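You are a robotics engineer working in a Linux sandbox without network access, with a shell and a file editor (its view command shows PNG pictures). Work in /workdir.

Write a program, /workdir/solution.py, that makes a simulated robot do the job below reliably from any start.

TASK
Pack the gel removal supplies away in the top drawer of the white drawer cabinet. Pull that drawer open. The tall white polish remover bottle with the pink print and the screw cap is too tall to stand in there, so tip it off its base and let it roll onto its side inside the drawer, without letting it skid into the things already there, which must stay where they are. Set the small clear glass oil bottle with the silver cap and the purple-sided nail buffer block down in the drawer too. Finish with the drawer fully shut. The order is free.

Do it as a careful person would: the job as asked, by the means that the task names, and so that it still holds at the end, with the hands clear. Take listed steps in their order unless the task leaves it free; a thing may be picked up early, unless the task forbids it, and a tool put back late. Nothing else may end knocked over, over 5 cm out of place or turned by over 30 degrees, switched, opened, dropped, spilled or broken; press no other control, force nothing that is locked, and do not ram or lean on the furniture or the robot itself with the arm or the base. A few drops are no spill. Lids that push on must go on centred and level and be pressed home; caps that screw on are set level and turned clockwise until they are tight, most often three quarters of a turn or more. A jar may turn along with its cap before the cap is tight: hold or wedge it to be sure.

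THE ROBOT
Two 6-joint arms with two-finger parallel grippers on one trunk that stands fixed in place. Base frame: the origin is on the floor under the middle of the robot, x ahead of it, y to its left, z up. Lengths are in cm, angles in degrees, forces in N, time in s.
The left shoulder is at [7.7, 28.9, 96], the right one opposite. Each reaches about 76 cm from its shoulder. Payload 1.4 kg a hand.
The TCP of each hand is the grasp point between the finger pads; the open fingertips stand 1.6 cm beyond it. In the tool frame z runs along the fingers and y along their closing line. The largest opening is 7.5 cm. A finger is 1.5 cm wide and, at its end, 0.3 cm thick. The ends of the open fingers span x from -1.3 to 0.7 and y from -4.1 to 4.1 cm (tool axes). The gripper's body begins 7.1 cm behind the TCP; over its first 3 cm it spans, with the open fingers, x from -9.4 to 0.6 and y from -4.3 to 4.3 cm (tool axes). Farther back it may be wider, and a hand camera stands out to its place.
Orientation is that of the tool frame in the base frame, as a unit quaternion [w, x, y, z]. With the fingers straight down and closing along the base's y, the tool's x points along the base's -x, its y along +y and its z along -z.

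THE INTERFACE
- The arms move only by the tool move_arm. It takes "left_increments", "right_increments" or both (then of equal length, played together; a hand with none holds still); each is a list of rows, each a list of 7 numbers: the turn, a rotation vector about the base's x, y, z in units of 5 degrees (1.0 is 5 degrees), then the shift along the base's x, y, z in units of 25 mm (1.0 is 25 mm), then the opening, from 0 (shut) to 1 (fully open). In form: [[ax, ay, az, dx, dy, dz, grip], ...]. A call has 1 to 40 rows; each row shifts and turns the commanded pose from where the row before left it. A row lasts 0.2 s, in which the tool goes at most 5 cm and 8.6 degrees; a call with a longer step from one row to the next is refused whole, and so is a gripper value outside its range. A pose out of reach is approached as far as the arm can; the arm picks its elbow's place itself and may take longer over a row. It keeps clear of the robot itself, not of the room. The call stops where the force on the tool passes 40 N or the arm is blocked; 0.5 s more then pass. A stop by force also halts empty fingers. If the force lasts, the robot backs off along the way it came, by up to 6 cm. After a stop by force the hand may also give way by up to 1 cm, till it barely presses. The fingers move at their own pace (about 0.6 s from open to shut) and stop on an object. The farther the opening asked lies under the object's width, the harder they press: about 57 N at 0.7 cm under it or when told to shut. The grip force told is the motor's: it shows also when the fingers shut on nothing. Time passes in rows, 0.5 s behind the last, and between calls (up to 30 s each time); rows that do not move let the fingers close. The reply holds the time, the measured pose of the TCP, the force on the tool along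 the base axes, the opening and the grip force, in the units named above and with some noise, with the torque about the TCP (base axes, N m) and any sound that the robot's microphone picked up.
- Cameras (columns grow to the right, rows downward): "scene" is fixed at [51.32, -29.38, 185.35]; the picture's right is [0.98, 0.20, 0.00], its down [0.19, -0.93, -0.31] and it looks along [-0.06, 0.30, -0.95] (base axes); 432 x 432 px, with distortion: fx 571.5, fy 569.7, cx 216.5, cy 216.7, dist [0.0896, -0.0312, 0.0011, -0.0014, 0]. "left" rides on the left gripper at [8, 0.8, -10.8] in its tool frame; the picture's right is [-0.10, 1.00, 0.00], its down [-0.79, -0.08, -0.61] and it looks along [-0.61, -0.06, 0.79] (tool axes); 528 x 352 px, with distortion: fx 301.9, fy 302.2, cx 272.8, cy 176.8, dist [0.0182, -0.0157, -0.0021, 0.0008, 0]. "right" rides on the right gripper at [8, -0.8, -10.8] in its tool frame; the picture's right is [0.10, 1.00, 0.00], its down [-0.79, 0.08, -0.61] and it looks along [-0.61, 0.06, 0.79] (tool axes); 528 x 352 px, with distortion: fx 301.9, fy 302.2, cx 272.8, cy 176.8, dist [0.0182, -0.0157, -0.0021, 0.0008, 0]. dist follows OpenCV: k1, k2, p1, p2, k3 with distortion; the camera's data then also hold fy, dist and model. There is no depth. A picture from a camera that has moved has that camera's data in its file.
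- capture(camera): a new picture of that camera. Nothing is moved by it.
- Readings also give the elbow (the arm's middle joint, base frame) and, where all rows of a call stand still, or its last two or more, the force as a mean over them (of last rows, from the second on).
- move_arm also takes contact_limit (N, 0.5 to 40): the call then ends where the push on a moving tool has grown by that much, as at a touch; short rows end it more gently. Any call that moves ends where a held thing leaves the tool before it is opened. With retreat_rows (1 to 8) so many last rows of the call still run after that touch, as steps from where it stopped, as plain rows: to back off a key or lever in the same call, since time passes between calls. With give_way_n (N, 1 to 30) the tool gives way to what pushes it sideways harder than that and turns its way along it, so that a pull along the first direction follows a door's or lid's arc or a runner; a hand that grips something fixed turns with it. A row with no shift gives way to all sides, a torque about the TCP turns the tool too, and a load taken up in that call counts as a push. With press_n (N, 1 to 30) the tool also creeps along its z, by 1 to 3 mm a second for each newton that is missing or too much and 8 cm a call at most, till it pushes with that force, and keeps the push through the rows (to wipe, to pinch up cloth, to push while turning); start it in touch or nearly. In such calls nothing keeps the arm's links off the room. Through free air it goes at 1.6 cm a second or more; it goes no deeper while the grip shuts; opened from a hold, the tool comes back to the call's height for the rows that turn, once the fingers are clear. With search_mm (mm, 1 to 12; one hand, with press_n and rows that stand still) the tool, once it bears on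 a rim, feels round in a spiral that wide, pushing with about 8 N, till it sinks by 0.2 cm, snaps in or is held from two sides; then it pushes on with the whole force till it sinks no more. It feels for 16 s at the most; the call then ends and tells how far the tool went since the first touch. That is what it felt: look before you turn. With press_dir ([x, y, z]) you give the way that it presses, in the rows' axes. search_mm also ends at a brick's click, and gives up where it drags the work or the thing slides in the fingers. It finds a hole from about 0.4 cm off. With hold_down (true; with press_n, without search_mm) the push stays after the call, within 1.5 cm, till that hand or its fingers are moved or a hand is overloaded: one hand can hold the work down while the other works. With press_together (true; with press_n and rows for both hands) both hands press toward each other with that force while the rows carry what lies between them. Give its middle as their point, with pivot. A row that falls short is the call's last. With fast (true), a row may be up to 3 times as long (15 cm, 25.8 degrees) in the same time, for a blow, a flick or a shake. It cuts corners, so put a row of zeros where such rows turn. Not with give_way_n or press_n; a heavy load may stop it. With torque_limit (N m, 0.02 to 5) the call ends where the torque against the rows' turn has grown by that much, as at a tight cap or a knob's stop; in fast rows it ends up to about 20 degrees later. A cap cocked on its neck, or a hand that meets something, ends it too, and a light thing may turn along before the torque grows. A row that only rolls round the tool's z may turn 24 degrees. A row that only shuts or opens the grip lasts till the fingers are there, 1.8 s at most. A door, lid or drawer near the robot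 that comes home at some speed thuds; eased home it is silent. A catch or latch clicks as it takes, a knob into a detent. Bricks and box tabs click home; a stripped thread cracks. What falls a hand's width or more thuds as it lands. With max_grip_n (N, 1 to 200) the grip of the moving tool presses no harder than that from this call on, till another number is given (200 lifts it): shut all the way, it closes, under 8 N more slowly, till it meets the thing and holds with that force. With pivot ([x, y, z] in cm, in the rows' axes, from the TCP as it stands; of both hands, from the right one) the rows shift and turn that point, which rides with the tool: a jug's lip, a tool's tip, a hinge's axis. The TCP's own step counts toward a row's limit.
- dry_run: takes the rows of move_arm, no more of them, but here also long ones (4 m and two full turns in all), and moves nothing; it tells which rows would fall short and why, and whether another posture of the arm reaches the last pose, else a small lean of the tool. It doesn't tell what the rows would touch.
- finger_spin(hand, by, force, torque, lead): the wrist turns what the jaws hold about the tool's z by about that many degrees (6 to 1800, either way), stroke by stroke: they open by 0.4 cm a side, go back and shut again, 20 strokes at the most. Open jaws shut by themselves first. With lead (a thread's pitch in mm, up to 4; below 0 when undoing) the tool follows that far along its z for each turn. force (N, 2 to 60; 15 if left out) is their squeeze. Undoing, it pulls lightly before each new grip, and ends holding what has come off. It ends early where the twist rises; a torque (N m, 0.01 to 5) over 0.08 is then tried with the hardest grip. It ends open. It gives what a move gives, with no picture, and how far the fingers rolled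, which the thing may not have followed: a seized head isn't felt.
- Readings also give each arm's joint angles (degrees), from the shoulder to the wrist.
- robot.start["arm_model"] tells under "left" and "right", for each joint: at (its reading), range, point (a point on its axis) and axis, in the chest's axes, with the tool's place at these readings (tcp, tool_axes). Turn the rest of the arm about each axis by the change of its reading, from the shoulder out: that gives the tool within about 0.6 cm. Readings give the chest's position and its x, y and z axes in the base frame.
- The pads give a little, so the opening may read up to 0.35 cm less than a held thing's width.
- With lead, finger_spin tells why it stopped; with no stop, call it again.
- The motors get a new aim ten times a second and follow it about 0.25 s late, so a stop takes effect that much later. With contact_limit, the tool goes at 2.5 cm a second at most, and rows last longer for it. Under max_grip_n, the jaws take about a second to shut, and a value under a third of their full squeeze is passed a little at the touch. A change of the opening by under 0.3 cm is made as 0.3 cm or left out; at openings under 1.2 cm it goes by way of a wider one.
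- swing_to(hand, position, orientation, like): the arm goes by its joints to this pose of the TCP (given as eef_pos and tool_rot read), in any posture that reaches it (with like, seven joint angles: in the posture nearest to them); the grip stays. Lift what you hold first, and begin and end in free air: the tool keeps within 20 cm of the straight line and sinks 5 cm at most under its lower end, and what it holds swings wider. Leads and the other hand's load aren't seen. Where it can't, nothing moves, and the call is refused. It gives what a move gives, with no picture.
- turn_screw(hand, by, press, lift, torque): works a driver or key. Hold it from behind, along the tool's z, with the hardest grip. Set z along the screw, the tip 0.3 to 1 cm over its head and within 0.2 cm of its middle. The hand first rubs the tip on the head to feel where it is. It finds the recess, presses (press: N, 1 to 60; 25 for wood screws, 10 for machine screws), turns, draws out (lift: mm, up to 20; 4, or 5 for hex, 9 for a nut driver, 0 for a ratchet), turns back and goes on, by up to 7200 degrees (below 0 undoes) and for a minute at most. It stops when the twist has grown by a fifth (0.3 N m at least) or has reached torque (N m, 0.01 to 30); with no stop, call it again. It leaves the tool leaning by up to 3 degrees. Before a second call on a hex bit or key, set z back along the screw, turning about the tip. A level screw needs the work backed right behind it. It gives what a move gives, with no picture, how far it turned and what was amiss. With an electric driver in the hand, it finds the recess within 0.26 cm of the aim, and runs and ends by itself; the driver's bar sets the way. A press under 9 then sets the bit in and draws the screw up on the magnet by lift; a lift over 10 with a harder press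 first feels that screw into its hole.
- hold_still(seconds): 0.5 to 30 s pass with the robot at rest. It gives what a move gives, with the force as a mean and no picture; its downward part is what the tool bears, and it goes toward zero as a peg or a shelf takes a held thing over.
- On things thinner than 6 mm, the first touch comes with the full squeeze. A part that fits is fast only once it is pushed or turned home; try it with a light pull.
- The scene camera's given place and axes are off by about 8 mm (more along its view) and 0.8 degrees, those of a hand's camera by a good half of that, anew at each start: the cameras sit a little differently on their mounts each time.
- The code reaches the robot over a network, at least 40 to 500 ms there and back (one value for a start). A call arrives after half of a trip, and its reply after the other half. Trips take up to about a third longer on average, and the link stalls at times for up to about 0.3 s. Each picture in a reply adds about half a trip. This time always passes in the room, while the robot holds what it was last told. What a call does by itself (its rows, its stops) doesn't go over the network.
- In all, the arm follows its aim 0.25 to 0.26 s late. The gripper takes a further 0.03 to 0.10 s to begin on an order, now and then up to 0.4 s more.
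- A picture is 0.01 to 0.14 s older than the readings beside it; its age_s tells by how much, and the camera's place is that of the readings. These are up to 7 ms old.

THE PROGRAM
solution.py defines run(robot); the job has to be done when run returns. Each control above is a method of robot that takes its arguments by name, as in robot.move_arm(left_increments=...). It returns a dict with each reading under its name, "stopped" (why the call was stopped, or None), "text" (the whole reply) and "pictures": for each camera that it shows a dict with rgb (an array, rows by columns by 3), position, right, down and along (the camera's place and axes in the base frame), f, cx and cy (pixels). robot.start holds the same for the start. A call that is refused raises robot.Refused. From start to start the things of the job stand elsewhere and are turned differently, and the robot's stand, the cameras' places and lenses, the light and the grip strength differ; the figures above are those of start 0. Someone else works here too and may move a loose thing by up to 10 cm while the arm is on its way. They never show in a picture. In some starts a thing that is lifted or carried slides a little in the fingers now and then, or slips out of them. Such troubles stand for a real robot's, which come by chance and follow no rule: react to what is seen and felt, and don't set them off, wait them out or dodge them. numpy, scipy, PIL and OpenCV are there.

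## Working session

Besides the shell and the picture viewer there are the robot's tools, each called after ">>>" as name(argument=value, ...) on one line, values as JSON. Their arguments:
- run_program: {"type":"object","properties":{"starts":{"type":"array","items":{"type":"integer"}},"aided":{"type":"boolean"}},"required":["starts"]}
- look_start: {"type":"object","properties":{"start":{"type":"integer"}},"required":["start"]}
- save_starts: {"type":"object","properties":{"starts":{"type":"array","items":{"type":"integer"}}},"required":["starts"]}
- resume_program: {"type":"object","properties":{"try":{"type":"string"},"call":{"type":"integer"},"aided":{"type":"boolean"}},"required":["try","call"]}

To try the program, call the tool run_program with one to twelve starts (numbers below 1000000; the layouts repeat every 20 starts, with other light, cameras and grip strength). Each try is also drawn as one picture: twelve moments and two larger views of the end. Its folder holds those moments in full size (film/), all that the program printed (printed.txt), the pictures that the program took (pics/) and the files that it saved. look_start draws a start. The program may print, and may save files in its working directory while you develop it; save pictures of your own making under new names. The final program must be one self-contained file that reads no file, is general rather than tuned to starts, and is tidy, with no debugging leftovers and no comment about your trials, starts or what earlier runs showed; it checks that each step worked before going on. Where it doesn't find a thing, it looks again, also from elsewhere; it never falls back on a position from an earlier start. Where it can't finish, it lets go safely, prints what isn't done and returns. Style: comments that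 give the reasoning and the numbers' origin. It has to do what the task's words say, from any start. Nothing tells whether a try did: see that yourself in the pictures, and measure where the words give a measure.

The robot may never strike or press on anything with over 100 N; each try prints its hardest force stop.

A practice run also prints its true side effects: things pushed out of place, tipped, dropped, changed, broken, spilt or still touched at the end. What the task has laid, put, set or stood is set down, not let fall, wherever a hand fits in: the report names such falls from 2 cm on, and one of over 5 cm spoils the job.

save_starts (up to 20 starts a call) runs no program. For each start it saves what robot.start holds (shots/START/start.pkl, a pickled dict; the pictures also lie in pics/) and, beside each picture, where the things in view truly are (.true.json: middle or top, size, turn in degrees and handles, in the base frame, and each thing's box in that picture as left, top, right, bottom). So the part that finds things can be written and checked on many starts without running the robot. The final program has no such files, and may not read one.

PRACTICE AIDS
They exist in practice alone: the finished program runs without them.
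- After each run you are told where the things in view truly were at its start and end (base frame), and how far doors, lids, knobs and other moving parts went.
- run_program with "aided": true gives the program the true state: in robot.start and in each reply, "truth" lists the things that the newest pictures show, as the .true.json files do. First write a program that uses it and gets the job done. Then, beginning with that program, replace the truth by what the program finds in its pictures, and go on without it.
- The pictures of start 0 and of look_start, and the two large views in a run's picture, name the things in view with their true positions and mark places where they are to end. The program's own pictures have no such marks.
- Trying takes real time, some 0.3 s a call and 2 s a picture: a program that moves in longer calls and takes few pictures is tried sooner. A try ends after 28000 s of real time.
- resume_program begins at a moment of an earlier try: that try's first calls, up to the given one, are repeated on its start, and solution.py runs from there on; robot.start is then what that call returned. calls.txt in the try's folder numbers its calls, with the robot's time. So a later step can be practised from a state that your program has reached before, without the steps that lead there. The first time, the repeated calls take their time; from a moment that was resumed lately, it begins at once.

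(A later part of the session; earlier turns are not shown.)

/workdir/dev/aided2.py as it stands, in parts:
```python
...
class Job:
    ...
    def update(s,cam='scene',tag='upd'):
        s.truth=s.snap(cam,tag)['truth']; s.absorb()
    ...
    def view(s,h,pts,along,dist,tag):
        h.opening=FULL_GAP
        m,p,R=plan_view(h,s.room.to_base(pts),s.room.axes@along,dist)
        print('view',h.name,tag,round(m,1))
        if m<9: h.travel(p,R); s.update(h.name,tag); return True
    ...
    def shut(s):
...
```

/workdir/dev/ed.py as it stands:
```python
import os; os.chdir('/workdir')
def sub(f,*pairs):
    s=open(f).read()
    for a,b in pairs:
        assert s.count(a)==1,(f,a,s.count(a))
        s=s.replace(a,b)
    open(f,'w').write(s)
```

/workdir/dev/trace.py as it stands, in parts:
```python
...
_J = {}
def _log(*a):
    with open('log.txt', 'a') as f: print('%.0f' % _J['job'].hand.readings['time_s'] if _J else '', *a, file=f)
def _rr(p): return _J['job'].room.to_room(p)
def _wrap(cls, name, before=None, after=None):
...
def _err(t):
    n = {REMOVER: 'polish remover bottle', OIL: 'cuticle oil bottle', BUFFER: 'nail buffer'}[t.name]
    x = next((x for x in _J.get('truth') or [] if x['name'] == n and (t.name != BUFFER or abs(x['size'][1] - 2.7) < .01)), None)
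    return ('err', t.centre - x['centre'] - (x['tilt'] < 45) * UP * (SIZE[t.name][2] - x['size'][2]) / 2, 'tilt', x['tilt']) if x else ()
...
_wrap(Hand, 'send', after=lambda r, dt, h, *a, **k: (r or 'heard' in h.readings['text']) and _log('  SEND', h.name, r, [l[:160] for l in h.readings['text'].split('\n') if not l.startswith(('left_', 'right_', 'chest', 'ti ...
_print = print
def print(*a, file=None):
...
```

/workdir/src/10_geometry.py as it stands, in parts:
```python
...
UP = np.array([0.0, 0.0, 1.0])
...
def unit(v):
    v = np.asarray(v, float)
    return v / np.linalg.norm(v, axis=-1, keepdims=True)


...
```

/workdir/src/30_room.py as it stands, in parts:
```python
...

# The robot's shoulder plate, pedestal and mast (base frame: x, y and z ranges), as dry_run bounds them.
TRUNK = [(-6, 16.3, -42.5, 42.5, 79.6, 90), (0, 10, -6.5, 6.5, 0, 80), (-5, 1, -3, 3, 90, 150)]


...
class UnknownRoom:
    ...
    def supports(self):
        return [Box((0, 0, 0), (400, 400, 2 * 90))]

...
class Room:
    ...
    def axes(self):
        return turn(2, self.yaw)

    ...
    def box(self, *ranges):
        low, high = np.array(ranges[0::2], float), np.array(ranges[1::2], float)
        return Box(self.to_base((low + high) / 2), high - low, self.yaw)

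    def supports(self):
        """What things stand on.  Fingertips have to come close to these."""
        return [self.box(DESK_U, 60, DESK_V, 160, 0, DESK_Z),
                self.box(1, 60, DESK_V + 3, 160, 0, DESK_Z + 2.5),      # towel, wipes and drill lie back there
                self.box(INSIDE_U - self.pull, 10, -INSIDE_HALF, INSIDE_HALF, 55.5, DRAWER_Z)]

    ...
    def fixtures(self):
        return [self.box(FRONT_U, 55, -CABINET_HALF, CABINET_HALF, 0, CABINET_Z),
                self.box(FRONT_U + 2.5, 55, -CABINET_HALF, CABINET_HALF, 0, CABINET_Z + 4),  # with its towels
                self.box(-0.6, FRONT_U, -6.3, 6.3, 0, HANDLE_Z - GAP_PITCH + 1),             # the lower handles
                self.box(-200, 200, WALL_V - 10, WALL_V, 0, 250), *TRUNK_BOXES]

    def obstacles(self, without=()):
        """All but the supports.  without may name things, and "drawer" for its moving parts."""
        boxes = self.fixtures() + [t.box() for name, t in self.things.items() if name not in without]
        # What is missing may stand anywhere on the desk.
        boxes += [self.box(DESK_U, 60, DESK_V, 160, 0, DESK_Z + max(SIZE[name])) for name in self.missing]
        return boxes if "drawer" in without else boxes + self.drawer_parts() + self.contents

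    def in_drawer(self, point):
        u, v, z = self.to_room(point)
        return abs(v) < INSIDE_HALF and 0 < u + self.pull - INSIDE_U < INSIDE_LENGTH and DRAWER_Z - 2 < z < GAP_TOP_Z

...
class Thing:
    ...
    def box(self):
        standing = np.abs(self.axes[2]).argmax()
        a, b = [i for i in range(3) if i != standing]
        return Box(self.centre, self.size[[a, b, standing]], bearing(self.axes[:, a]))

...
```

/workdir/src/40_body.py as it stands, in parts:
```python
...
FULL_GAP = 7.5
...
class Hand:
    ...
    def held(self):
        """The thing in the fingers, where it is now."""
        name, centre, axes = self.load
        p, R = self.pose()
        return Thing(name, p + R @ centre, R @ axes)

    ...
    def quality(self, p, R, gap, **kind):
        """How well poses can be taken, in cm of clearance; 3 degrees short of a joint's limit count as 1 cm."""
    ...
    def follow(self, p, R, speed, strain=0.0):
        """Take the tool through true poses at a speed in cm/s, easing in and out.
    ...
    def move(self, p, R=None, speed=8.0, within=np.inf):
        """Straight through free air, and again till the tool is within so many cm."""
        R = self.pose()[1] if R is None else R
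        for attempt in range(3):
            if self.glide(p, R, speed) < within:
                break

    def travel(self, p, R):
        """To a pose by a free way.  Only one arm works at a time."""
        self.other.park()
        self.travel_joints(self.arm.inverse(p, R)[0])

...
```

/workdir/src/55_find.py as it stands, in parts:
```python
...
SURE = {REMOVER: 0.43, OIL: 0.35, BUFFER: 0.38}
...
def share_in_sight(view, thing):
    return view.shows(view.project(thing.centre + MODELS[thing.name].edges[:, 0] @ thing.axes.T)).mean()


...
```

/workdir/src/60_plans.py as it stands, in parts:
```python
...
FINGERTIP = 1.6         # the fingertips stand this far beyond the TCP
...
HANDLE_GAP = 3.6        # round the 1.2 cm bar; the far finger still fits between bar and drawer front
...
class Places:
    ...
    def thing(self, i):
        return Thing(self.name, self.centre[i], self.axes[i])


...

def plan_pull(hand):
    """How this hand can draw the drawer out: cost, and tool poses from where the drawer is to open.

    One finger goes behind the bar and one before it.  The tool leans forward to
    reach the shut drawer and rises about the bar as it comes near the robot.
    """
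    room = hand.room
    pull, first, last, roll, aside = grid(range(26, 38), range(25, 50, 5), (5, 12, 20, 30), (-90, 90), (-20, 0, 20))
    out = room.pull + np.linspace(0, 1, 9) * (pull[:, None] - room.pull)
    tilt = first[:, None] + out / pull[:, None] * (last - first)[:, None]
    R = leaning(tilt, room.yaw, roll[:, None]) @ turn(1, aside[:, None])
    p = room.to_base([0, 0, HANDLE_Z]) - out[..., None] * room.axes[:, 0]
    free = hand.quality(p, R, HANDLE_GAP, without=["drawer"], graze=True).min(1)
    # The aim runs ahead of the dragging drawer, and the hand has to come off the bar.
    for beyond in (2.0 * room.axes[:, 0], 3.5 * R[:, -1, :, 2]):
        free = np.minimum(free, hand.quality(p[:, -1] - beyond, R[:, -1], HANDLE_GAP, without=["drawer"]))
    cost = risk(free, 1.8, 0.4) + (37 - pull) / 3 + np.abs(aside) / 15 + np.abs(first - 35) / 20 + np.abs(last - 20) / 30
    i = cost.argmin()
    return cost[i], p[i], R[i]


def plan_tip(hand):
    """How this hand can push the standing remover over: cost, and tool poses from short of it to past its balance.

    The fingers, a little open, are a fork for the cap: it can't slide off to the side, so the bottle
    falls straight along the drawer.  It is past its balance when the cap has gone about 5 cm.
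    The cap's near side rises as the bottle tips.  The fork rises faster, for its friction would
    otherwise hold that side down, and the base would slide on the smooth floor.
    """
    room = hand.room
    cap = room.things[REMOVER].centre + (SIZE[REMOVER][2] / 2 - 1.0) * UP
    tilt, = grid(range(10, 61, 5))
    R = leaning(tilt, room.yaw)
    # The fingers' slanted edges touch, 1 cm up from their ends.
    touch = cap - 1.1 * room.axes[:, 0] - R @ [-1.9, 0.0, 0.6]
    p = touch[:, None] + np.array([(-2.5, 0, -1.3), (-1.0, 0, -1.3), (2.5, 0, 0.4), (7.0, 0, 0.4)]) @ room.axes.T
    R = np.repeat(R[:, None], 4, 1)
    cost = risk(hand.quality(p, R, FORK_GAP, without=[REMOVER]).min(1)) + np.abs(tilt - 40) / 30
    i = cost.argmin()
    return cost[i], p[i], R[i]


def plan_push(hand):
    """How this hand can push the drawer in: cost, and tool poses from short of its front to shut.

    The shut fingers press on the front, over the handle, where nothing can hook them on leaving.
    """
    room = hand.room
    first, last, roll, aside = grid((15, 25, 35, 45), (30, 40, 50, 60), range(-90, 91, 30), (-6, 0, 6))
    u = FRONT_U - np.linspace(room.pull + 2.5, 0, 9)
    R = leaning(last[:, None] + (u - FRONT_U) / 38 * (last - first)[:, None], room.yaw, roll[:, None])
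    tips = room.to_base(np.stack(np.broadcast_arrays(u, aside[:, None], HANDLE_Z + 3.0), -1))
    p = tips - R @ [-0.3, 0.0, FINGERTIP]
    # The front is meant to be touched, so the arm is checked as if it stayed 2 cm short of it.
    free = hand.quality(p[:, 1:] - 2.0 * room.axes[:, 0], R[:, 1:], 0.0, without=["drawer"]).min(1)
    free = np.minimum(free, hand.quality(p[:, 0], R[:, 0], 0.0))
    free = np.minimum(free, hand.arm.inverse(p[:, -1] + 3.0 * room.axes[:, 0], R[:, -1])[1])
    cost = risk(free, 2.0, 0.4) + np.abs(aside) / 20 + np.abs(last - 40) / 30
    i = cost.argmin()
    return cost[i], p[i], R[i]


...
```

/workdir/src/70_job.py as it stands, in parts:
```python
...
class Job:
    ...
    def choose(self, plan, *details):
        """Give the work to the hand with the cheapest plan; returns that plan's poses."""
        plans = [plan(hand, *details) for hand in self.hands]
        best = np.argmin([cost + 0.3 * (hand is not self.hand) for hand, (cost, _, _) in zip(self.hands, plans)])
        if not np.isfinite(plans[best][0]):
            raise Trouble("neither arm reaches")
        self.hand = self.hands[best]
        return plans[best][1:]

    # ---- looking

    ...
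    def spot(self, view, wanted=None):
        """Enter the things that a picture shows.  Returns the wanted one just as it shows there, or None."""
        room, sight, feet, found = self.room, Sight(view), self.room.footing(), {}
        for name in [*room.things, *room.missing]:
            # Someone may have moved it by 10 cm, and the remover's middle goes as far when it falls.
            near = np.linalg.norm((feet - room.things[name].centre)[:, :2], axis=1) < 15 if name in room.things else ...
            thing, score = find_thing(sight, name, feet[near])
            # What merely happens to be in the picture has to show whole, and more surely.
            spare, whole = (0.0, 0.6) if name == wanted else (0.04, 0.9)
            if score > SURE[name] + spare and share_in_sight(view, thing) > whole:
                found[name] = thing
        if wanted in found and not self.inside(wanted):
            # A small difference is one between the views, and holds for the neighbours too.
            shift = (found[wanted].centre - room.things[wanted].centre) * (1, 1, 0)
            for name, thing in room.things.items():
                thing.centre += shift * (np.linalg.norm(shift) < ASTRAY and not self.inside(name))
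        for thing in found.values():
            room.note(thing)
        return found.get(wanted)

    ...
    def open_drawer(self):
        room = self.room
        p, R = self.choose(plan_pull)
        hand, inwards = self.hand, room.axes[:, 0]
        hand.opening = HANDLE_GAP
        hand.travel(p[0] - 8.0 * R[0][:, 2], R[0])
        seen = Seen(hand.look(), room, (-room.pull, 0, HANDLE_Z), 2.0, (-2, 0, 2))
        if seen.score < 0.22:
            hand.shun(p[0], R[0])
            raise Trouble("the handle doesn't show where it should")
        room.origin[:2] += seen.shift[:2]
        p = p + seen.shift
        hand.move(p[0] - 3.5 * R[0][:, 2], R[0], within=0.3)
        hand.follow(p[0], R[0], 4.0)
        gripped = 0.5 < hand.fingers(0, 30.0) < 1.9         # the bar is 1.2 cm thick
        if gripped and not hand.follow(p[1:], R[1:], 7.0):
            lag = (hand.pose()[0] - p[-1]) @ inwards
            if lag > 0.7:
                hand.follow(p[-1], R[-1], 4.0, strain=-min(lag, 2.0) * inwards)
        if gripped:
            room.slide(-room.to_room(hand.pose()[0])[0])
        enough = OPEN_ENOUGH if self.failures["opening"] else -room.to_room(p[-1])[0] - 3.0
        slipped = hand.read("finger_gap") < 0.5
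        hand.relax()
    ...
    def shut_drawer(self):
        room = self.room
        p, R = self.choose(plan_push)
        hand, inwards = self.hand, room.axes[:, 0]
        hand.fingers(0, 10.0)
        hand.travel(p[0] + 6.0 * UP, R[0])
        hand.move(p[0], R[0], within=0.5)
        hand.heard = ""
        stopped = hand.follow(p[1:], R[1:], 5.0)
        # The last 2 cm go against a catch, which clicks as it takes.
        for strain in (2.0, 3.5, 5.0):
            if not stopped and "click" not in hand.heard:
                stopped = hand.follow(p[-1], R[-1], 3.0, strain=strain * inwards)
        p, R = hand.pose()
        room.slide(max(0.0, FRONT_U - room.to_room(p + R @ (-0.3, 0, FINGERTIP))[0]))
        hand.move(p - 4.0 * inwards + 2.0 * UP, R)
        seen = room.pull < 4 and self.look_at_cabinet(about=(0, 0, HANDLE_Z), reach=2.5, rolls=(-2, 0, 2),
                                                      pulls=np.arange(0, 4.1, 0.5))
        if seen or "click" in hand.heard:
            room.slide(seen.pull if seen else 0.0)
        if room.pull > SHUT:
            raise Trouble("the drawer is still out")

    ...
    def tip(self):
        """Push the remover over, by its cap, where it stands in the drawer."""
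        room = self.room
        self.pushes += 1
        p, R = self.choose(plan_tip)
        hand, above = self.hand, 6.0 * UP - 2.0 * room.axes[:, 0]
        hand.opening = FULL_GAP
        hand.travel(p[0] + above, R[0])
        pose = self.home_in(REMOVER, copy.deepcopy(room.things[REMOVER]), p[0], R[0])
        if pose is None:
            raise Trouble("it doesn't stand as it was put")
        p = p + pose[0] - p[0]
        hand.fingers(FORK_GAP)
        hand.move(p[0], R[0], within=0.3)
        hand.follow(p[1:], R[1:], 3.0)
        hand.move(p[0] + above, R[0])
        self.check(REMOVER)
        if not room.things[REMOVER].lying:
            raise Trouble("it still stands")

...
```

```bash
cd /workdir && cat > /tmp/p1.py <<'E'
import sys; sys.path.insert(0,'/workdir/dev')
from ed import sub
sub('src/30_room.py',
("""# The robot's shoulder plate, pedestal and mast (base frame: x, y and z ranges), as dry_run bounds them.
TRUNK = [(-6, 16.3, -42.5, 42.5, 79.6, 90), (0, 10, -6.5, 6.5, 0, 80), (-5, 1, -3, 3, 90, 150)]
""","""# The robot's plate, shoulders, pedestal and mast (base frame: x, y and z ranges), as dry_run bounds them.
TRUNK = [(-6, 16.3, -42.5, 42.5, 79.6, 90), (1, 14, 24.5, 35.5, 90, 99), (1, 14, -35.5, -24.5, 90, 99),
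         (0, 10, -6.5, 6.5, 0, 80), (-5, 1, -3, 3, 90, 150)]
"""),
('''        """All but the supports.  without may name things, and "drawer" for its moving parts."""
        boxes = self.fixtures() + [t.box() for name, t in self.things.items() if name not in without]
''','''        """All but the supports.  without may name things, and "drawer" for all that moves with it."""
        boxes = self.fixtures() + [t.box() for name, t in self.things.items()
                                   if name not in without and not ("drawer" in without and self.in_drawer(t.centre))]
'''))
sub('src/60_plans.py',
('''    """How this hand can draw the drawer out: cost, and tool poses from where the drawer is to open.
''','''    """How this hand can draw the drawer out: cost, and tool poses from short of the handle to open.
'''),
('''    free = hand.quality(p, R, HANDLE_GAP, without=["drawer"], graze=True).min(1)
''','''    p, R = preceded(p, R, -8.0 * R[:, 0, :, 2])
    free = hand.quality(p, R, HANDLE_GAP, without=["drawer"], graze=True).min(1)
'''),
('''def plan_pull(hand):''','''def preceded(p, R, offset):
    """Paths with one more pose before them, from which they are begun."""
    return np.concatenate([(p[:, 0] + offset)[:, None], p], 1), np.concatenate([R[:, :1], R], 1)


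def plan_pull(hand):'''),
('''tool poses from short of it to past its balance.''','''tool poses from over it to past its balance.'''),
('''    R = np.repeat(R[:, None], 4, 1)
''','''    p, R = preceded(p, np.repeat(R[:, None], 4, 1), 6.0 * UP - 2.0 * room.axes[:, 0])
'''),
('''tool poses from short of its front to shut.''','''tool poses from over its handle to shut.'''),
('''    p = tips - R @ [-0.3, 0.0, FINGERTIP]
''','''    p, R = preceded(tips - R @ [-0.3, 0.0, FINGERTIP], R, 4.0 * UP)
'''),
('''hand.quality(p[:, 1:] - 2.0 * room.axes[:, 0], R[:, 1:], 0.0, without=["drawer"]).min(1)
    free = np.minimum(free, hand.quality(p[:, 0], R[:, 0], 0.0))
''','''hand.quality(p[:, 2:] - 2.0 * room.axes[:, 0], R[:, 2:], 0.0, without=["drawer"]).min(1)
    free = np.minimum(free, hand.quality(p[:, :2], R[:, :2], 0.0).min(1))
'''))
sub('src/70_job.py',
('''        hand.travel(p[0] - 8.0 * R[0][:, 2], R[0])
''','''        hand.travel(p[0], R[0])
'''),
('''        hand.move(p[0] - 3.5 * R[0][:, 2], R[0], within=0.3)
        hand.follow(p[0], R[0], 4.0)
''','''        hand.move(p[1] - 3.5 * R[1][:, 2], R[1], within=0.3)
        hand.follow(p[1], R[1], 4.0)
'''),
('''not hand.follow(p[1:], R[1:], 7.0)''','''not hand.follow(p[2:], R[2:], 7.0)'''),
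('''        hand.travel(p[0] + 6.0 * UP, R[0])
        hand.move(p[0], R[0], within=0.5)
        hand.heard = ""
        stopped = hand.follow(p[1:], R[1:], 5.0)
''','''        hand.travel(p[0], R[0])
        hand.move(p[1], R[1], within=0.5)
        hand.heard = ""
        stopped = hand.follow(p[2:], R[2:], 5.0)
'''),
('''        hand, above = self.hand, 6.0 * UP - 2.0 * room.axes[:, 0]
        hand.opening = FULL_GAP
        hand.travel(p[0] + above, R[0])
''','''        hand = self.hand
        hand.opening = FULL_GAP
        hand.travel(p[0], R[0])
'''),
('''        hand.move(p[0], R[0], within=0.3)
        hand.follow(p[1:], R[1:], 3.0)
        hand.move(p[0] + above, R[0])
''','''        hand.move(p[1], R[1], within=0.3)
        hand.follow(p[2:], R[2:], 3.0)
        hand.move(p[0], R[0])
'''),
('''            if score > SURE[name] + spare and share_in_sight(view, thing) > whole:
                found[name] = thing
''','''            if score > SURE[name] + spare and share_in_sight(view, thing) > whole:
                # A flat line of sight tells the place worse than it is known already.
                if name == wanted or name in room.missing or unit(view.eye - thing.centre)[2] > 0.7:
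                    found[name] = thing
'''))
sub('dev/trace.py',
("""_print = print""","""_wrap(Hand, 'send', before=lambda h, *a, **k: None)
_wrap(Job, 'let_go', before=lambda s: _J.update(put=s.hand.held(), puth=s.hand.name))
def _puterr(v, dt, h):
    t = _J.pop('put', None)
    if t: _log('  PUT', t.name[:3], _J['puth'], 'meant', _rr(t.centre), 'in' if _J['job'].room.in_drawer(t.centre) else 'desk', *[x @ _J['job'].room.axes if isinstance(x, np.ndarray) else x for x in _err(t)])
_wrap(Hand, 'look', after=_puterr)
_print = print"""))
E
python /tmp/p1.py && sed -i "/before=lambda h, \*a, \*\*k: None/d" dev/trace.py && sh b.sh dev/trace.py
```

```text
(no output)
```

>>> run_program(starts=[35,22,23,24,25,26,27], aided=true)

```text
start 35: the program ran to its end; ended at 319 s after 108 calls; force stops 0; side effects: none; picture: runs/024_start35/film.png
truly, at the start (base frame, cm): top drawer middle [68.2, 42.8, 58.9], slid to 0.0 (shut 0.0, open 41.5); polish remover bottle middle [37.5, 64.0, 78.4], turned -92.0 degrees; cuticle oil bottle middle [4.1, 56.7, 78.6], turned -45.0 degrees; nail buffer middle [11.7, 53.1, 76.6], turned 94.0 degrees; desk towel middle [36.3, 55.5, 76.3], its own corners [[28.6, 56.3, 76.1], [28.8, 55.7, 76.3], [29.0, 55.9, 76.5], [29.0, 56.6, 76.6]], 27% lying open; oil brush cap middle [4.1, 56.7, 80.2], turned -45.0 degrees; lint-free wipe middle [25.3, 62.2, 76.1], its own corners [[20.8, 63.0, 76.1], [24.5, 58.3, 76.2], [29.7, 61.4, 76.1], [26.0, 66.1, 76.2]], 100% lying open; lid middle [43.6, 63.8, 78.4], turned -92.0 degrees; sanding bit middle [33.9, 67.2, 77.6], turned to -23.6 degrees (shut 0.0, open 360.0)
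truly, at the end (base frame, cm): top drawer middle [68.2, 42.7, 58.9], slid to 0.01 (shut 0.0, open 41.5); desk towel middle [36.3, 55.5, 76.3], its own corners [[28.6, 56.3, 76.1], [28.8, 55.7, 76.3], [29.0, 55.9, 76.5], [29.0, 56.6, 76.6]], 27% lying open; lint-free wipe middle [25.3, 62.2, 76.1], its own corners [[20.8, 63.0, 76.1], [24.5, 58.3, 76.2], [29.7, 61.4, 76.1], [26.0, 66.1, 76.2]], 100% lying open; sanding bit middle [33.9, 67.2, 77.6], turned to -23.7 degrees (shut 0.0, open 360.0); nail drill handpiece middle [39.8, 71.9, 77.6], turned -51.0 degrees; handpiece rest middle [39.9, 71.9, 76.9], turned -49.0 degrees; lint-free wipe middle [20.3, 69.5, 76.1], its own corners [[15.8, 68.7, 76.1], [20.9, 65.5, 76.1], [24.8, 70.2, 76.1], [19.6, 73.4, 76.1]], 100% lying open
truly, parts that move: top drawer slides from 0 (shut) to 415 (open) mm: 0 at the start, 0 to 352.5 on the way, 0.1 at the end; sanding bit turns from 0 (shut) to 360 (open) degrees: -23.6 at the start, -23.7 to -23.6 on the way, -23.7 at the end; second drawer slides from 0 (shut) to 415 (open) mm: 0 at the start, 0 to 0 on the way, 0 at the end; third drawer slides from 0 (shut) to 415 (open) mm: 0 at the start, 0 to 0 on the way, 0 at the end; fourth drawer slides from 0 (shut) to 415 (open) mm: 0 at the start, 0 to 0 on the way, 0 at the end
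All three things are in the drawer, and it is shut.

start 22: the program ran to its end; ended at 630 s after 203 calls; force stops 0; side effects: none; picture: runs/024_start22/film.png
truly, at the start (base frame, cm): top drawer middle [83.5, -13.0, 58.9], slid to 0.0 (shut 0.0, open 41.5); polish remover bottle middle [50.9, 16.7, 82.6], turned -157.0 degrees; cuticle oil bottle middle [48.0, 24.5, 78.6], turned -90.0 degrees; nail buffer middle [38.7, 21.5, 76.6], turned 168.0 degrees; lid middle [50.9, 16.7, 88.7], turned -157.0 degrees; oil brush cap middle [48.0, 24.5, 80.2], turned -90.0 degrees
truly, at the end (base frame, cm): top drawer middle [83.5, -13.0, 58.9], slid to 0.0 (shut 0.0, open 41.5); polish remover bottle middle [94.5, -4.2, 58.9], turned -89.0 degrees; cuticle oil bottle middle [98.5, -15.4, 59.1], turned 169.0 degrees; nail buffer middle [38.5, 21.7, 76.6], turned 175.0 degrees; lint-free wipe middle [66.9, 31.1, 76.1], its own corners [[64.3, 34.9, 76.1], [63.6, 28.9, 76.2], [69.5, 27.4, 76.1], [70.1, 33.4, 76.2]], 100% lying open
truly, parts that move: top drawer slides from 0 (shut) to 415 (open) mm: 0 at the start, 0 to 367.3 on the way, 0 at the end; second drawer slides from 0 (shut) to 415 (open) mm: 0 at the start, 0 to 0 on the way, 0 at the end; third drawer slides from 0 (shut) to 415 (open) mm: 0 at the start, 0 to 0 on the way, 0 at the end; sanding bit turns from 0 (shut) to 360 (open) degrees: 0 at the start, 0 to 0 on the way, 0 at the end; fourth drawer slides from 0 (shut) to 415 (open) mm: 0 at the start, 0 to 0 on the way, 0 at the end
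nail buffer: the fingers didn't close on it
nail buffer: the fingers didn't close on it
nail buffer: the fingers didn't close on it
nail buffer: the fingers didn't close on it
nail buffer: the fingers didn't close on it
nail buffer: the fingers didn't close on it
oil bottle: it slipped out of the fingers
oil bottle: it isn't where it was
Not done: the nail buffer isn't packed as it should be.

start 23: the program ran to its end; ended at 306 s after 105 calls; force stops 0; side effects: none; picture: runs/024_start23/film.png
truly, at the start (base frame, cm): top drawer middle [78.5, -8.0, 58.9], slid to 0.0 (shut 0.0, open 41.5); polish remover bottle middle [49.9, 44.3, 82.6], turned -180.0 degrees; cuticle oil bottle middle [43.0, 44.6, 78.6], turned -90.0 degrees; nail buffer middle [43.4, 23.7, 76.6], turned 134.0 degrees; oil brush cap middle [43.0, 44.6, 80.2], turned -90.0 degrees; lid middle [49.9, 44.3, 88.7], turned -180.0 degrees; lint-free wipe middle [61.9, 36.1, 76.1], its own corners [[59.3, 39.9, 76.1], [58.6, 33.9, 76.2], [64.5, 32.4, 76.1], [65.1, 38.4, 76.2]], 100% lying open; desk towel middle [64.9, 24.1, 76.3], its own corners [[59.6, 29.6, 76.1], [59.4, 29.1, 76.3], [59.6, 29.0, 76.5], [60.0, 29.4, 76.6]], 28% lying open; lint-free wipe middle [63.5, 44.8, 76.1], its own corners [[59.7, 47.4, 76.1], [61.2, 41.5, 76.1], [67.2, 42.1, 76.1], [65.8, 48.0, 76.1]], 100% lying open
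truly, at the end (base frame, cm): top drawer middle [78.5, -8.0, 58.9], slid to 0.01 (shut 0.0, open 41.5); polish remover bottle middle [88.8, 3.6, 58.9], turned 90.0 degrees; cuticle oil bottle middle [87.8, -7.5, 59.1], turned -135.0 degrees; nail buffer middle [81.6, -4.6, 57.2], turned 150.0 degrees; lint-free wipe middle [61.9, 36.1, 76.1], its own corners [[59.3, 39.9, 76.1], [58.6, 33.9, 76.2], [64.5, 32.4, 76.1], [65.1, 38.4, 76.2]], 100% lying open; lint-free wipe middle [63.5, 44.8, 76.1], its own corners [[59.7, 47.4, 76.1], [61.2, 41.5, 76.1], [67.2, 42.1, 76.1], [65.8, 48.0, 76.1]], 100% lying open; swatch stick middle [65.5, 60.3, 76.5], turned 86.0 degrees; desk towel middle [64.9, 24.1, 76.3], its own corners [[59.6, 29.6, 76.1], [59.4, 29.1, 76.3], [59.6, 29.0, 76.5], [60.0, 29.4, 76.6]], 28% lying open; swatch tray middle [68.0, 60.5, 76.4], turned -90.0 degrees; sanding bit middle [71.3, 32.5, 77.6], turned to 0.0 degrees (shut 0.0, open 360.0); swatch stick middle [68.2, 60.5, 76.5], turned 91.0 degrees
truly, parts that move: top drawer slides from 0 (shut) to 415 (open) mm: 0 at the start, 0 to 310.2 on the way, 0.1 at the end; second drawer slides from 0 (shut) to 415 (open) mm: 0 at the start, 0 to 0 on the way, 0 at the end; sanding bit turns from 0 (shut) to 360 (open) degrees: 0 at the start, 0 to 0 on the way, 0 at the end; third drawer slides from 0 (shut) to 415 (open) mm: 0 at the start, 0 to 0 on the way, 0 at the end; fourth drawer slides from 0 (shut) to 415 (open) mm: 0 at the start, 0 to 0 on the way, 0 at the end
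polish remover bottle: it doesn't stand as it was put
polish remover bottle: it has been moved
All three things are in the drawer, and it is shut.

start 24: the program ran to its end; ended at 325 s after 112 calls; force stops 0; side effects: none; picture: runs/024_start24/film.png
truly, at the start (base frame, cm): top drawer middle [83.5, -13.0, 58.9], slid to 0.0 (shut 0.0, open 41.5); polish remover bottle middle [56.2, 29.3, 82.6], turned -92.0 degrees; cuticle oil bottle middle [48.0, 32.2, 78.6], turned -90.0 degrees; nail buffer middle [39.7, 21.6, 76.6], turned -158.0 degrees; oil brush cap middle [48.0, 32.2, 80.2], turned -90.0 degrees; lid middle [56.2, 29.3, 88.7], turned -92.0 degrees
truly, at the end (base frame, cm): top drawer middle [83.5, -13.0, 58.9], slid to 0.0 (shut 0.0, open 41.5); cuticle oil bottle middle [84.2, -4.6, 59.1], turned -119.0 degrees; lint-free wipe middle [68.5, 39.8, 76.1], its own corners [[64.7, 42.4, 76.1], [66.2, 36.5, 76.1], [72.2, 37.1, 76.1], [70.8, 43.0, 76.1]], 100% lying open; lint-free wipe middle [66.9, 31.1, 76.1], its own corners [[64.3, 34.9, 76.1], [63.6, 28.9, 76.2], [69.5, 27.4, 76.1], [70.1, 33.4, 76.2]], 100% lying open; swatch stick middle [70.5, 55.3, 76.5], turned 86.0 degrees
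truly, parts that move: top drawer slides from 0 (shut) to 415 (open) mm: 0 at the start, 0 to 359.6 on the way, 0 at the end; second drawer slides from 0 (shut) to 415 (open) mm: 0 at the start, 0 to 0 on the way, 0 at the end; third drawer slides from 0 (shut) to 415 (open) mm: 0 at the start, 0 to 0 on the way, 0 at the end; fourth drawer slides from 0 (shut) to 415 (open) mm: 0 at the start, 0 to 0 on the way, 0 at the end; sanding bit turns from 0 (shut) to 360 (open) degrees: 0 at the start, 0 to 0 on the way, 0 at the end
All three things are in the drawer, and it is shut.

start 25: the program ran to its end; ended at 294 s after 95 calls; force stops 0; side effects: none; picture: runs/024_start25/film.png
truly, at the start (base frame, cm): top drawer middle [83.5, -8.0, 58.9], slid to 0.0 (shut 0.0, open 41.5); polish remover bottle middle [46.4, 21.1, 82.6], turned -38.0 degrees; cuticle oil bottle middle [54.3, 33.0, 78.6], turned -90.0 degrees; nail buffer middle [46.5, 31.5, 76.6], turned -93.0 degrees; lid middle [46.4, 21.1, 88.7], turned -38.0 degrees; oil brush cap middle [54.3, 33.0, 80.2], turned -90.0 degrees
truly, at the end (base frame, cm): top drawer middle [83.5, -8.0, 58.9], slid to 0.0 (shut 0.0, open 41.5); polish remover bottle middle [96.4, 0.2, 58.9], turned -90.0 degrees; cuticle oil bottle middle [90.5, -7.5, 59.1], turned -132.0 degrees; nail buffer middle [83.7, 0.2, 57.2], turned -148.0 degrees; lint-free wipe middle [66.9, 36.1, 76.1], its own corners [[64.3, 39.9, 76.1], [63.6, 33.9, 76.2], [69.5, 32.4, 76.1], [70.1, 38.4, 76.2]], 100% lying open; lint-free wipe middle [68.5, 44.8, 76.1], its own corners [[64.7, 47.4, 76.1], [66.2, 41.5, 76.1], [72.2, 42.1, 76.1], [70.8, 48.0, 76.1]], 100% lying open
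truly, parts that move: top drawer slides from 0 (shut) to 415 (open) mm: 0 at the start, 0 to 371 on the way, 0 at the end; second drawer slides from 0 (shut) to 415 (open) mm: 0 at the start, 0 to 0 on the way, 0 at the end; third drawer slides from 0 (shut) to 415 (open) mm: 0 at the start, 0 to 0 on the way, 0 at the end; fourth drawer slides from 0 (shut) to 415 (open) mm: 0 at the start, 0 to 0 on the way, 0 at the end; sanding bit turns from 0 (shut) to 360 (open) degrees: 0 at the start, 0 to 0 on the way, 0 at the end
All three things are in the drawer, and it is shut.

start 26: the program ran to its end; ended at 343 s after 123 calls; force stops 0; side effects: none; picture: runs/024_start26/film.png
truly, at the start (base frame, cm): top drawer middle [83.5, -13.0, 58.9], slid to 0.0 (shut 0.0, open 41.5); polish remover bottle middle [56.2, 15.3, 82.6], turned -146.0 degrees; cuticle oil bottle middle [48.0, 24.3, 78.6], turned -90.0 degrees; nail buffer middle [46.6, 18.9, 76.6], turned -95.0 degrees; oil brush cap middle [48.0, 24.3, 80.2], turned -90.0 degrees; lid middle [56.2, 15.3, 88.7], turned -146.0 degrees
truly, at the end (base frame, cm): top drawer middle [83.5, -13.0, 58.9], slid to 0.01 (shut 0.0, open 41.5); nail buffer middle [90.0, -18.2, 57.2], turned -91.0 degrees; lint-free wipe middle [66.9, 31.1, 76.1], its own corners [[64.3, 34.9, 76.1], [63.6, 28.9, 76.2], [69.5, 27.4, 76.1], [70.1, 33.4, 76.2]], 100% lying open
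truly, parts that move: top drawer slides from 0 (shut) to 415 (open) mm: 0 at the start, 0 to 363.9 on the way, 0.1 at the end; second drawer slides from 0 (shut) to 415 (open) mm: 0 at the start, 0 to 0 on the way, 0 at the end; third drawer slides from 0 (shut) to 415 (open) mm: 0 at the start, 0 to 0 on the way, 0 at the end; sanding bit turns from 0 (shut) to 360 (open) degrees: 0 at the start, 0 to 0 on the way, 0 at the end; fourth drawer slides from 0 (shut) to 415 (open) mm: 0 at the start, 0 to 0 on the way, 0 at the end
nail buffer: it has been moved
All three things are in the drawer, and it is shut.

start 27: the program ran to its end; ended at 293 s after 99 calls; force stops 0; side effects: none; picture: runs/024_start27/film.png
truly, at the start (base frame, cm): top drawer middle [83.5, -8.0, 58.9], slid to 0.0 (shut 0.0, open 41.5); polish remover bottle middle [54.1, 24.6, 82.6], turned 136.0 degrees; cuticle oil bottle middle [55.3, 33.0, 78.6], turned -90.0 degrees; nail buffer middle [41.9, 32.8, 76.6], turned 45.0 degrees; lid middle [54.1, 24.6, 88.7], turned 136.0 degrees; oil brush cap middle [55.3, 33.0, 80.2], turned -90.0 degrees
truly, at the end (base frame, cm): top drawer middle [83.5, -8.0, 58.9], slid to 0.0 (shut 0.0, open 41.5); cuticle oil bottle middle [88.9, -7.5, 59.1], turned -133.0 degrees; lint-free wipe middle [66.9, 36.1, 76.1], its own corners [[64.2, 39.9, 76.1], [63.6, 33.9, 76.2], [69.5, 32.4, 76.1], [70.1, 38.4, 76.2]], 100% lying open; lint-free wipe middle [68.5, 44.8, 76.1], its own corners [[64.7, 47.4, 76.1], [66.1, 41.5, 76.1], [72.2, 42.2, 76.1], [70.8, 48.0, 76.1]], 100% lying open
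truly, parts that move: top drawer slides from 0 (shut) to 415 (open) mm: 0 at the start, 0 to 356.7 on the way, 0 at the end; second drawer slides from 0 (shut) to 415 (open) mm: 0 at the start, 0 to 0 on the way, 0 at the end; third drawer slides from 0 (shut) to 415 (open) mm: 0 at the start, 0 to 0 on the way, 0 at the end; sanding bit turns from 0 (shut) to 360 (open) degrees: 0 at the start, 0 to 0 on the way, 0 at the end; fourth drawer slides from 0 (shut) to 415 (open) mm: 0 at the start, 0 to 0 on the way, 0 at the end
polish remover bottle: row 11 steps farther than a row can; nothing moved
All three things are in the drawer, and it is shut.
```

```bash
cd /workdir && cut -c1-200 runs/024_start22/log.txt | sed 's/{.*//' | sed -n '/== nail buffer/,$p' | head -75
```

```text
158 == nail buffer
172 look 9 right at [-26.19  28.03  85.36] z [ 0.13  0.57 -0.81]
172    oil 0.33 no [-14.72  36.95  78.13] h 3.5 yaw -32 sight 0.88 err [ 1.16  0.04 -1.47] tilt 0
172    nai 0.50 ok [-25.51  35.04  76.75] h 1.3 yaw -5 sight 1.00 err [-0.34  1.18  0.15] tilt 0
177 look 10 right at [-25.85  31.9   80.96] z [ 0.06  0.57 -0.82]
177    oil 0.33 no [-14.82  36.88  78.25] h 3.5 yaw -30 sight 0.87 err [ 1.05 -0.02 -1.35] tilt 0
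177    nai 0.55 ok [-25.48  34.77  76.98] h 1.3 yaw 170 sight 1.00 err [-0.32  0.91  0.38] tilt 0
188 touched [ 0.05 -0.16  0.04] F [2.6, 4.2, 5.0]
196 fingers right (0, 8.0) -> 5.15 at [-25.61  33.8   78.12] slack [-0.16 -0.06 -0.26]
200 fingers right (7.5,) -> 7.5 at [-25.8   33.84  78.17] slack [-0.16 -0.06 -0.26]
200 PRINT nail buffer: the fingers didn't close on it
202 == FAILED nail buffer cpu 4 pull 36.9 
202 plan oil bottle cost 3.3 ('left', array([ 0., -0., -1.]), np.float64(3.5), 'lean', 0, 'z', 80)
202 plan nail buffer cost 2.8 ('right', array([ 0.1 ,  0.56, -0.82]), np.float64(3.6), 'lean', 0.0, 'z', 57)
202 planned in 5.7
202 == nail buffer
210 look 11 right at [-26.73  28.71  84.59] z [ 0.1   0.55 -0.83]
210    oil 0.34 no [-14.42  36.81  78.12] h 3.5 yaw -33 sight 0.89 err [ 1.45 -0.1  -1.48] tilt 0
210    nai 0.51 ok [-25.26  34.86  76.85] h 1.3 yaw -6 sight 1.00 err [-0.1   1.    0.25] tilt 0
215 look 12 right at [-25.55  31.82  81.39] z [ 0.06  0.58 -0.82]
215    oil 0.33 no [-14.74  37.08  78.18] h 3.5 yaw -29 sight 0.88 err [ 1.14  0.18 -1.42] tilt 0
215    nai 0.56 ok [-25.49  34.86  76.94] h 1.3 yaw 170 sight 1.00 err [-0.32  1.    0.34] tilt 0
224 touched [0.14 0.07 0.04] F [-6.6, -9.0, 4.0]
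232 fingers right (0, 8.0) -> 5.36 at [-25.49  34.26  78.16] slack [0.07 0.1  0.08]
236 fingers right (7.5,) -> 7.47 at [-25.48  34.36  78.48] slack [0.07 0.1  0.08]
236 PRINT nail buffer: the fingers didn't close on it
238 == FAILED nail buffer cpu 4 pull 36.9 
238 plan oil bottle cost 3.3 ('left', array([ 0., -0., -1.]), np.float64(3.5), 'lean', 0, 'z', 80)
238 plan nail buffer cost 2.8 ('right', array([ 0.1 ,  0.57, -0.82]), np.float64(3.6), 'lean', 0.0, 'z', 57)
238 planned in 5.2
238 == nail buffer
246 look 13 right at [-26.42  28.96  84.79] z [ 0.1   0.56 -0.82]
246    oil 0.35 no [-14.32  37.    78.13] h 3.5 yaw -31 sight 0.89 err [ 1.55  0.09 -1.47] tilt 0
246    nai 0.51 ok [-25.33  35.12  76.82] h 1.3 yaw -4 sight 1.00 err [-0.07  1.16  0.22] tilt 0
252 look 14 right at [-25.53  32.03  81.36] z [ 0.04  0.57 -0.82]
252    oil 0.32 no [-14.63  37.23  78.01] h 3.5 yaw -30 sight 0.90 err [ 1.25  0.32 -1.59] tilt 0
252    nai 0.56 ok [-25.63  34.99  76.91] h 1.3 yaw -7 sight 1.00 err [-0.36  1.04  0.31] tilt 0
261 touched [0.22 0.18 0.1 ] F [3.7, 4.0, 5.2]
269 fingers right (0, 8.0) -> 5.66 at [-25.45  34.56  78.14] slack [0.02 0.09 0.01]
272 fingers right (7.5,) -> 7.45 at [-25.8   34.63  78.47] slack [0.02 0.09 0.01]
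272 PRINT nail buffer: the fingers didn't close on it
275 == FAILED nail buffer cpu 4 pull 36.9 
275 plan oil bottle cost 3.3 ('left', array([ 0., -0., -1.]), np.float64(3.5), 'lean', 0, 'z', 80)
275 plan nail buffer cost 2.8 ('right', array([ 0.07,  0.57, -0.82]), np.float64(3.6), 'lean', 0.0, 'z', 57)
275 planned in 5.0
275 == nail buffer
282 look 15 right at [-26.44  29.03  84.67] z [ 0.06  0.57 -0.82]
282    oil 0.37 ok [-15.6   38.1   79.74] h 7.2 yaw 6 sight 0.74 err [0.28 1.19 0.14] tilt 0
282    nai 0.51 ok [-25.51  35.39  76.63] h 1.3 yaw -4 sight 1.00 err [-0.14  1.43  0.03] tilt 0
288 look 16 right at [-25.54  32.32  81.05] z [ 0.04  0.58 -0.81]
288    oil 0.33 no [-14.37  37.25  77.98] h 3.5 yaw -30 sight 0.92 err [ 1.51  0.34 -1.62] tilt 0
288    nai 0.58 ok [-25.64  34.94  76.91] h 1.3 yaw -6 sight 1.00 err [-0.27  0.98  0.31] tilt 0
296 touched [ 0.14 -0.04  0.08] F [-5.9, -10.0, 3.6]
304 fingers right (0, 8.0) -> 5.22 at [-25.48  34.04  78.1 ] slack [-0.07 -0.01 -0.15]
309 fingers right (7.5,) -> 7.47 at [-26.69  34.08  78.25] slack [-0.07 -0.01 -0.15]
309 PRINT nail buffer: the fingers didn't close on it
312 == FAILED nail buffer cpu 3 pull 36.9 
312 plan oil bottle cost 3.3 ('left', array([ 0., -0., -1.]), np.float64(3.5), 'lean', 0, 'z', 80)
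312 plan nail buffer cost 2.7 ('right', array([ 0.06,  0.57, -0.82]), np.float64(3.6), 'lean', 0.0, 'z', 57)
312 planned in 4.7
312 == nail buffer
318 look 17 right at [-26.25  28.72  84.57] z [ 0.06  0.57 -0.82]
318    oil 0.35 no [-15.36  38.35  79.55] h 7.2 yaw 4 sight 0.70 err [ 0.53  1.45 -0.05] tilt 0
318    nai 0.48 ok [-25.48  35.18  76.75] h 1.3 yaw 179 sight 1.00 err [-0.11  1.22  0.15] tilt 0
326 look 18 right at [-25.64  32.15  81.21] z [ 0.01  0.57 -0.82]
326    oil 0.33 no [-14.46  37.29  78.01] h 3.5 yaw -29 sight 0.94 err [ 1.41  0.39 -1.59] tilt 0
326    nai 0.56 ok [-25.73  35.01  76.9 ] h 1.3 yaw -5 sight 1.00 err [-0.36  1.05  0.3 ] tilt 0
334 touched [0.2  0.14 0.11] F [-2.5, -5.7, 3.3]
343 fingers right (0, 8.0) -> 5.27 at [-25.49  34.48  78.12] slack [-0.01  0.08  0.04]
347 fingers right (7.5,) -> 7.5 at [-25.59  34.69  78.27] slack [-0.01  0.08  0.04]
347 PRINT nail buffer: the fingers didn't close on it
349 == FAILED nail buffer cpu 3 pull 36.9 
349 plan oil bottle cost 3.3 ('left', array([ 0., -0., -1.]), np.float64(3.5), 'lean', 0, 'z', 80)
349 plan nail buffer cost 2.7 ('right', array([ 0.05,  0.57, -0.82]), np.float64(3.6), 'lean', 0.0, 'z', 57)
349 planned in 4.5
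```

```bash
cd /workdir && grep -h "PUT" runs/024_*/log.txt | cut -c1-150; cut -c1-200 runs/024_start23/log.txt | sed 's/{.*//' | sed -n '/== polish/,/== nail/p' | head -70;  grep -B12 -A6 "row 11" runs/024_start27/log.txt | cut -c1-200 | sed 's/{.*//'
```

```text
132   PUT pol left meant [-14.07   7.18  63.43] in err [-0.12 -0.83  0.08] tilt 0
440   PUT oil left meant [-16.94  28.76  79.89] desk err [0.1  0.06 0.29] tilt 0
544   PUT oil left meant [-16.59  28.33  80.17] desk err [-0.36  0.03  0.57] tilt 0
589   PUT oil right meant [-1.7  -2.67 60.22] in err [0.5  0.27 0.12] tilt 0
126   PUT pol left meant [-9.76  7.46 63.14] in err [-0.13 -0.65 -0.21] tilt 0
218   PUT nai left meant [-8.24  1.47 56.91] in err [ 0.21 -0.24 -0.29] tilt 0
267   PUT oil left meant [-2.17 -1.89 59.94] in err [ 0.39 -0.68 -0.16] tilt 0
116   PUT pol left meant [-13.38   7.28  63.18] in err [ 0.39 -0.5  -0.17] tilt 0
202   PUT nai left meant [-20.94  28.71  76.52] desk err [ 0.2  -0.29 -0.08] tilt 0
242   PUT nai right meant [-9.07 -5.86 57.03] in err [-0.07 -0.34 -0.17] tilt 0
290   PUT oil left meant [-16.23   7.32  60.46] in err [-0.06 -0.17  0.36] tilt 0
123   PUT pol left meant [-14.54   7.38  63.3 ] in err [ 0.12 -0.96 -0.05] tilt 0
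203   PUT oil left meant [-11.21  -1.93  60.63] in err [ 0.01 -1.09  0.53] tilt 0
253   PUT nai left meant [-17.59   5.75  57.29] in err [ 0.16 -1.07  0.09] tilt 0
121   PUT pol left meant [-13.47   7.28  63.31] in err [ 0.15 -0.02 -0.04] tilt 0
203   PUT oil left meant [-13.39   1.14  60.33] in err [-0.07 -0.27  0.23] tilt 0
266   PUT nai left meant [-20.98  28.64  76.35] desk err [ 0.18  0.26 -0.25] tilt 0
307   PUT nai right meant [-10.91  -6.06  57.19] in err [-0.22  0.3  -0.01] tilt 0
116   PUT pol left meant [-13.17   7.21  63.57] in err [-0.18 -1.21  0.22] tilt 0
209   PUT nai left meant [-14.74   5.93  57.19] in err [-0.45 -0.9  -0.01] tilt 0
260   PUT oil left meant [-11.31  -1.91  60.95] in err [-0.12 -1.53  0.85] tilt 0
126   PUT pol left meant [-4.91 36.59 77.73] desk err [ 0.51 -0.39 -0.57] tilt 90
165   PUT pol left meant [-12.55   4.76  64.74] in err [-0.76 -1.68  1.39] tilt 0
236   PUT nai left meant [-9.72 -4.69 57.19] in err [-0.47 -0.24 -0.01] tilt 0
284   PUT oil left meant [-1.86 -3.45 60.78] in err [-0.74 -1.19  0.68] tilt 0
76 == polish remover bottle
87 look 6 left at [-8.55 51.21 92.93] z [ 0.16 -0.09 -0.98]
87    nai 0.67 ok [-15.2   29.44  76.04] h 1.3 yaw 134 sight 1.00 err [-0.04 -0.58 -0.56] tilt 0
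87    pol 0.70 ok [-8.34 50.18 82.28] h 13.6 yaw -4 sight 1.00 err [ 0.26 -0.43 -0.47] tilt 0
91 look 7 left at [-8.93 50.68 87.48] z [ 0.15 -0.08 -0.98]
91    oil 0.39 ok [-15.28  50.75  79.73] h 7.2 yaw 3 sight 0.60 err [ 0.21 -0.18  0.13] tilt 0
91    nai 0.68 ok [-15.06  29.38  76.04] h 1.3 yaw 135 sight 1.00 err [ 0.11 -0.64 -0.56] tilt 0
91    pol 0.70 ok [-8.28 50.25 82.47] h 13.6 yaw 1 sight 1.00 err [ 0.32 -0.36 -0.28] tilt 0
100 fingers left (0, 20.0) -> 4.46 at [-8.45 50.24 83.48] slack [ 0.06 -0.05  0.18]
114 touched [ 0.22 -0.04 -0.21] F [-3.8, 2.6, 3.0]
118 fingers left (6.859999999999999,) -> 6.84 at [-9.73  7.48 64.11] slack [ 0.06 -0.05  0.18]
120 == done polish remover bottle cpu 4 pull 31.0 
120 planned in 0.0
120 == polish remover bottle
126 look 8 left at [-17.18   7.55  73.08] z [ 0.64  0.   -0.77]
126   PUT pol left meant [-9.76  7.46 63.14] in err [-0.13 -0.65 -0.21] tilt 0
126    nai 0.33 no [-5.92 24.5  77.2 ] h 2.7 yaw 122 sight 0.54 err [ 9.26 -5.5   0.6 ] tilt 0
126    pol 0.58 ok [-5.85  8.17 61.62] h 13.6 yaw 5 sight 1.00 err [ 3.78  0.07 -1.73] tilt 0
126 PRINT polish remover bottle: it doesn't stand as it was put
129 == FAILED polish remover bottle cpu 1 pull 31.0 
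129 plan polish remover bottle cost 4.4 ('right', array([ 0.11,  0.41, -0.91]), np.float64(4.8), 'lean', 0.0, 'z', 63)
129 planned in 2.7
129 == polish remover bottle
141 look 9 right at [-6.67  4.73 72.87] z [ 0.11  0.41 -0.91]
141    nai 0.32 no [-7.4  33.36 77.46] h 2.7 yaw -1 sight 0.35 err [7.75 3.35 0.86] tilt 0
141    pol 0.48 ok [-9.75  9.39 63.91] h 13.6 yaw -2 sight 0.88 err [-0.12  1.28  0.56] tilt 0
144 PRINT polish remover bottle: it has been moved
146 == FAILED polish remover bottle cpu 1 pull 31.0 
146 planned in 0.0
146 == polish remover bottle
151 look 10 right at [-17.6    9.28  72.74] z [ 0.64  0.01 -0.77]
151    pol 0.49 ok [-10.21   8.98  64.07] h 13.6 yaw -13 sight 0.89 err [-0.58  0.86  0.72] tilt 0
156 fingers right (1.7,) -> 1.7 at [-17.6    9.02  72.56] slack [ 0.18 -0.1   0.15]
163   SEND right None ['heard: thud'] at [-6.18  9.04 69.57]
169 look 11 right at [-19.77   4.38  94.15] z [-0.04  0.16 -0.99]
169   seen 0.69 [-0.19 -0.72  0.21] [0.19 0.02 0.55] pull 31.0 true handle [-30.66  -1.62  60.7 ] 31.01
169    pol 0.51 ok [-1.8  11.53 58.59] h 4.8 yaw 0 sight 0.97 err [ 0.32  1.65 -0.31] tilt 90
169   contents [(array([-13.74,  -6.25]), array([4.4, 3.4])), (array([-17.44,   3.86]), array([10.15,  4.14])), (array([-18.74,  -6.34]), array([3.21, 4.26]))]
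169 == done polish remover bottle cpu 4 pull 31.0 
169 plan oil bottle cost 0.4 ('left', array([ 0.42,  0.02, -0.91]), np.float64(3.5), 'lean', 0.0, 'z', 60)
169 plan nail buffer cost 1.0 ('left', array([ 0.3 , -0.29, -0.91]), np.float64(2.7), 'lean', 0.0, 'z', 57)
169 planned in 1.0
169 == nail buffer
69 planned in 0.8
69 == polish remover bottle
80 look 5 left at [-10.23  32.77  92.68] z [ 0.13 -0.22 -0.97]
80    pol 0.72 ok [-9.31 31.43 82.89] h 13.6 yaw -4 sight 1.00 err [ 0.45 -0.29  0.14] tilt 0
83 look 6 left at [-9.85 32.24 88.1 ] z [ 0.13 -0.22 -0.97]
83    pol 0.68 ok [-9.39 31.47 83.04] h 13.6 yaw -3 sight 1.00 err [ 0.38 -0.25  0.29] tilt 0
92 fingers left (0, 20.0) -> 4.32 at [-9.44 31.49 84.05] slack [-0.02 -0.   -0.1 ]
104 touched [ 0.1  -0.28  0.22] F [2.1, -1.8, -0.4]
107 fingers left (6.720000000000001,) -> 6.7 at [-13.14   7.36  64.62] slack [-0.02 -0.   -0.1 ]
110 == done polish remover bottle cpu 3 pull 35.8 
110 planned in 0.0
110 == polish remover bottle
110 PRINT polish remover bottle: row 11 steps farther than a row can; nothing moved
112 == FAILED polish remover bottle cpu 0 pull 35.8 
112 planned in 0.0
112 == polish remover bottle
116 look 7 left at [-20.73   7.3   72.76] z [ 0.63 -0.   -0.77]
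116   PUT pol left meant [-13.17   7.21  63.57] in err [-0.18 -1.21  0.22] tilt 0
116    pol 0.56 ok [-10.81   7.31  62.8 ] h 13.6 yaw 1 sight 1.00 err [ 2.18 -1.12 -0.55] tilt 0
```

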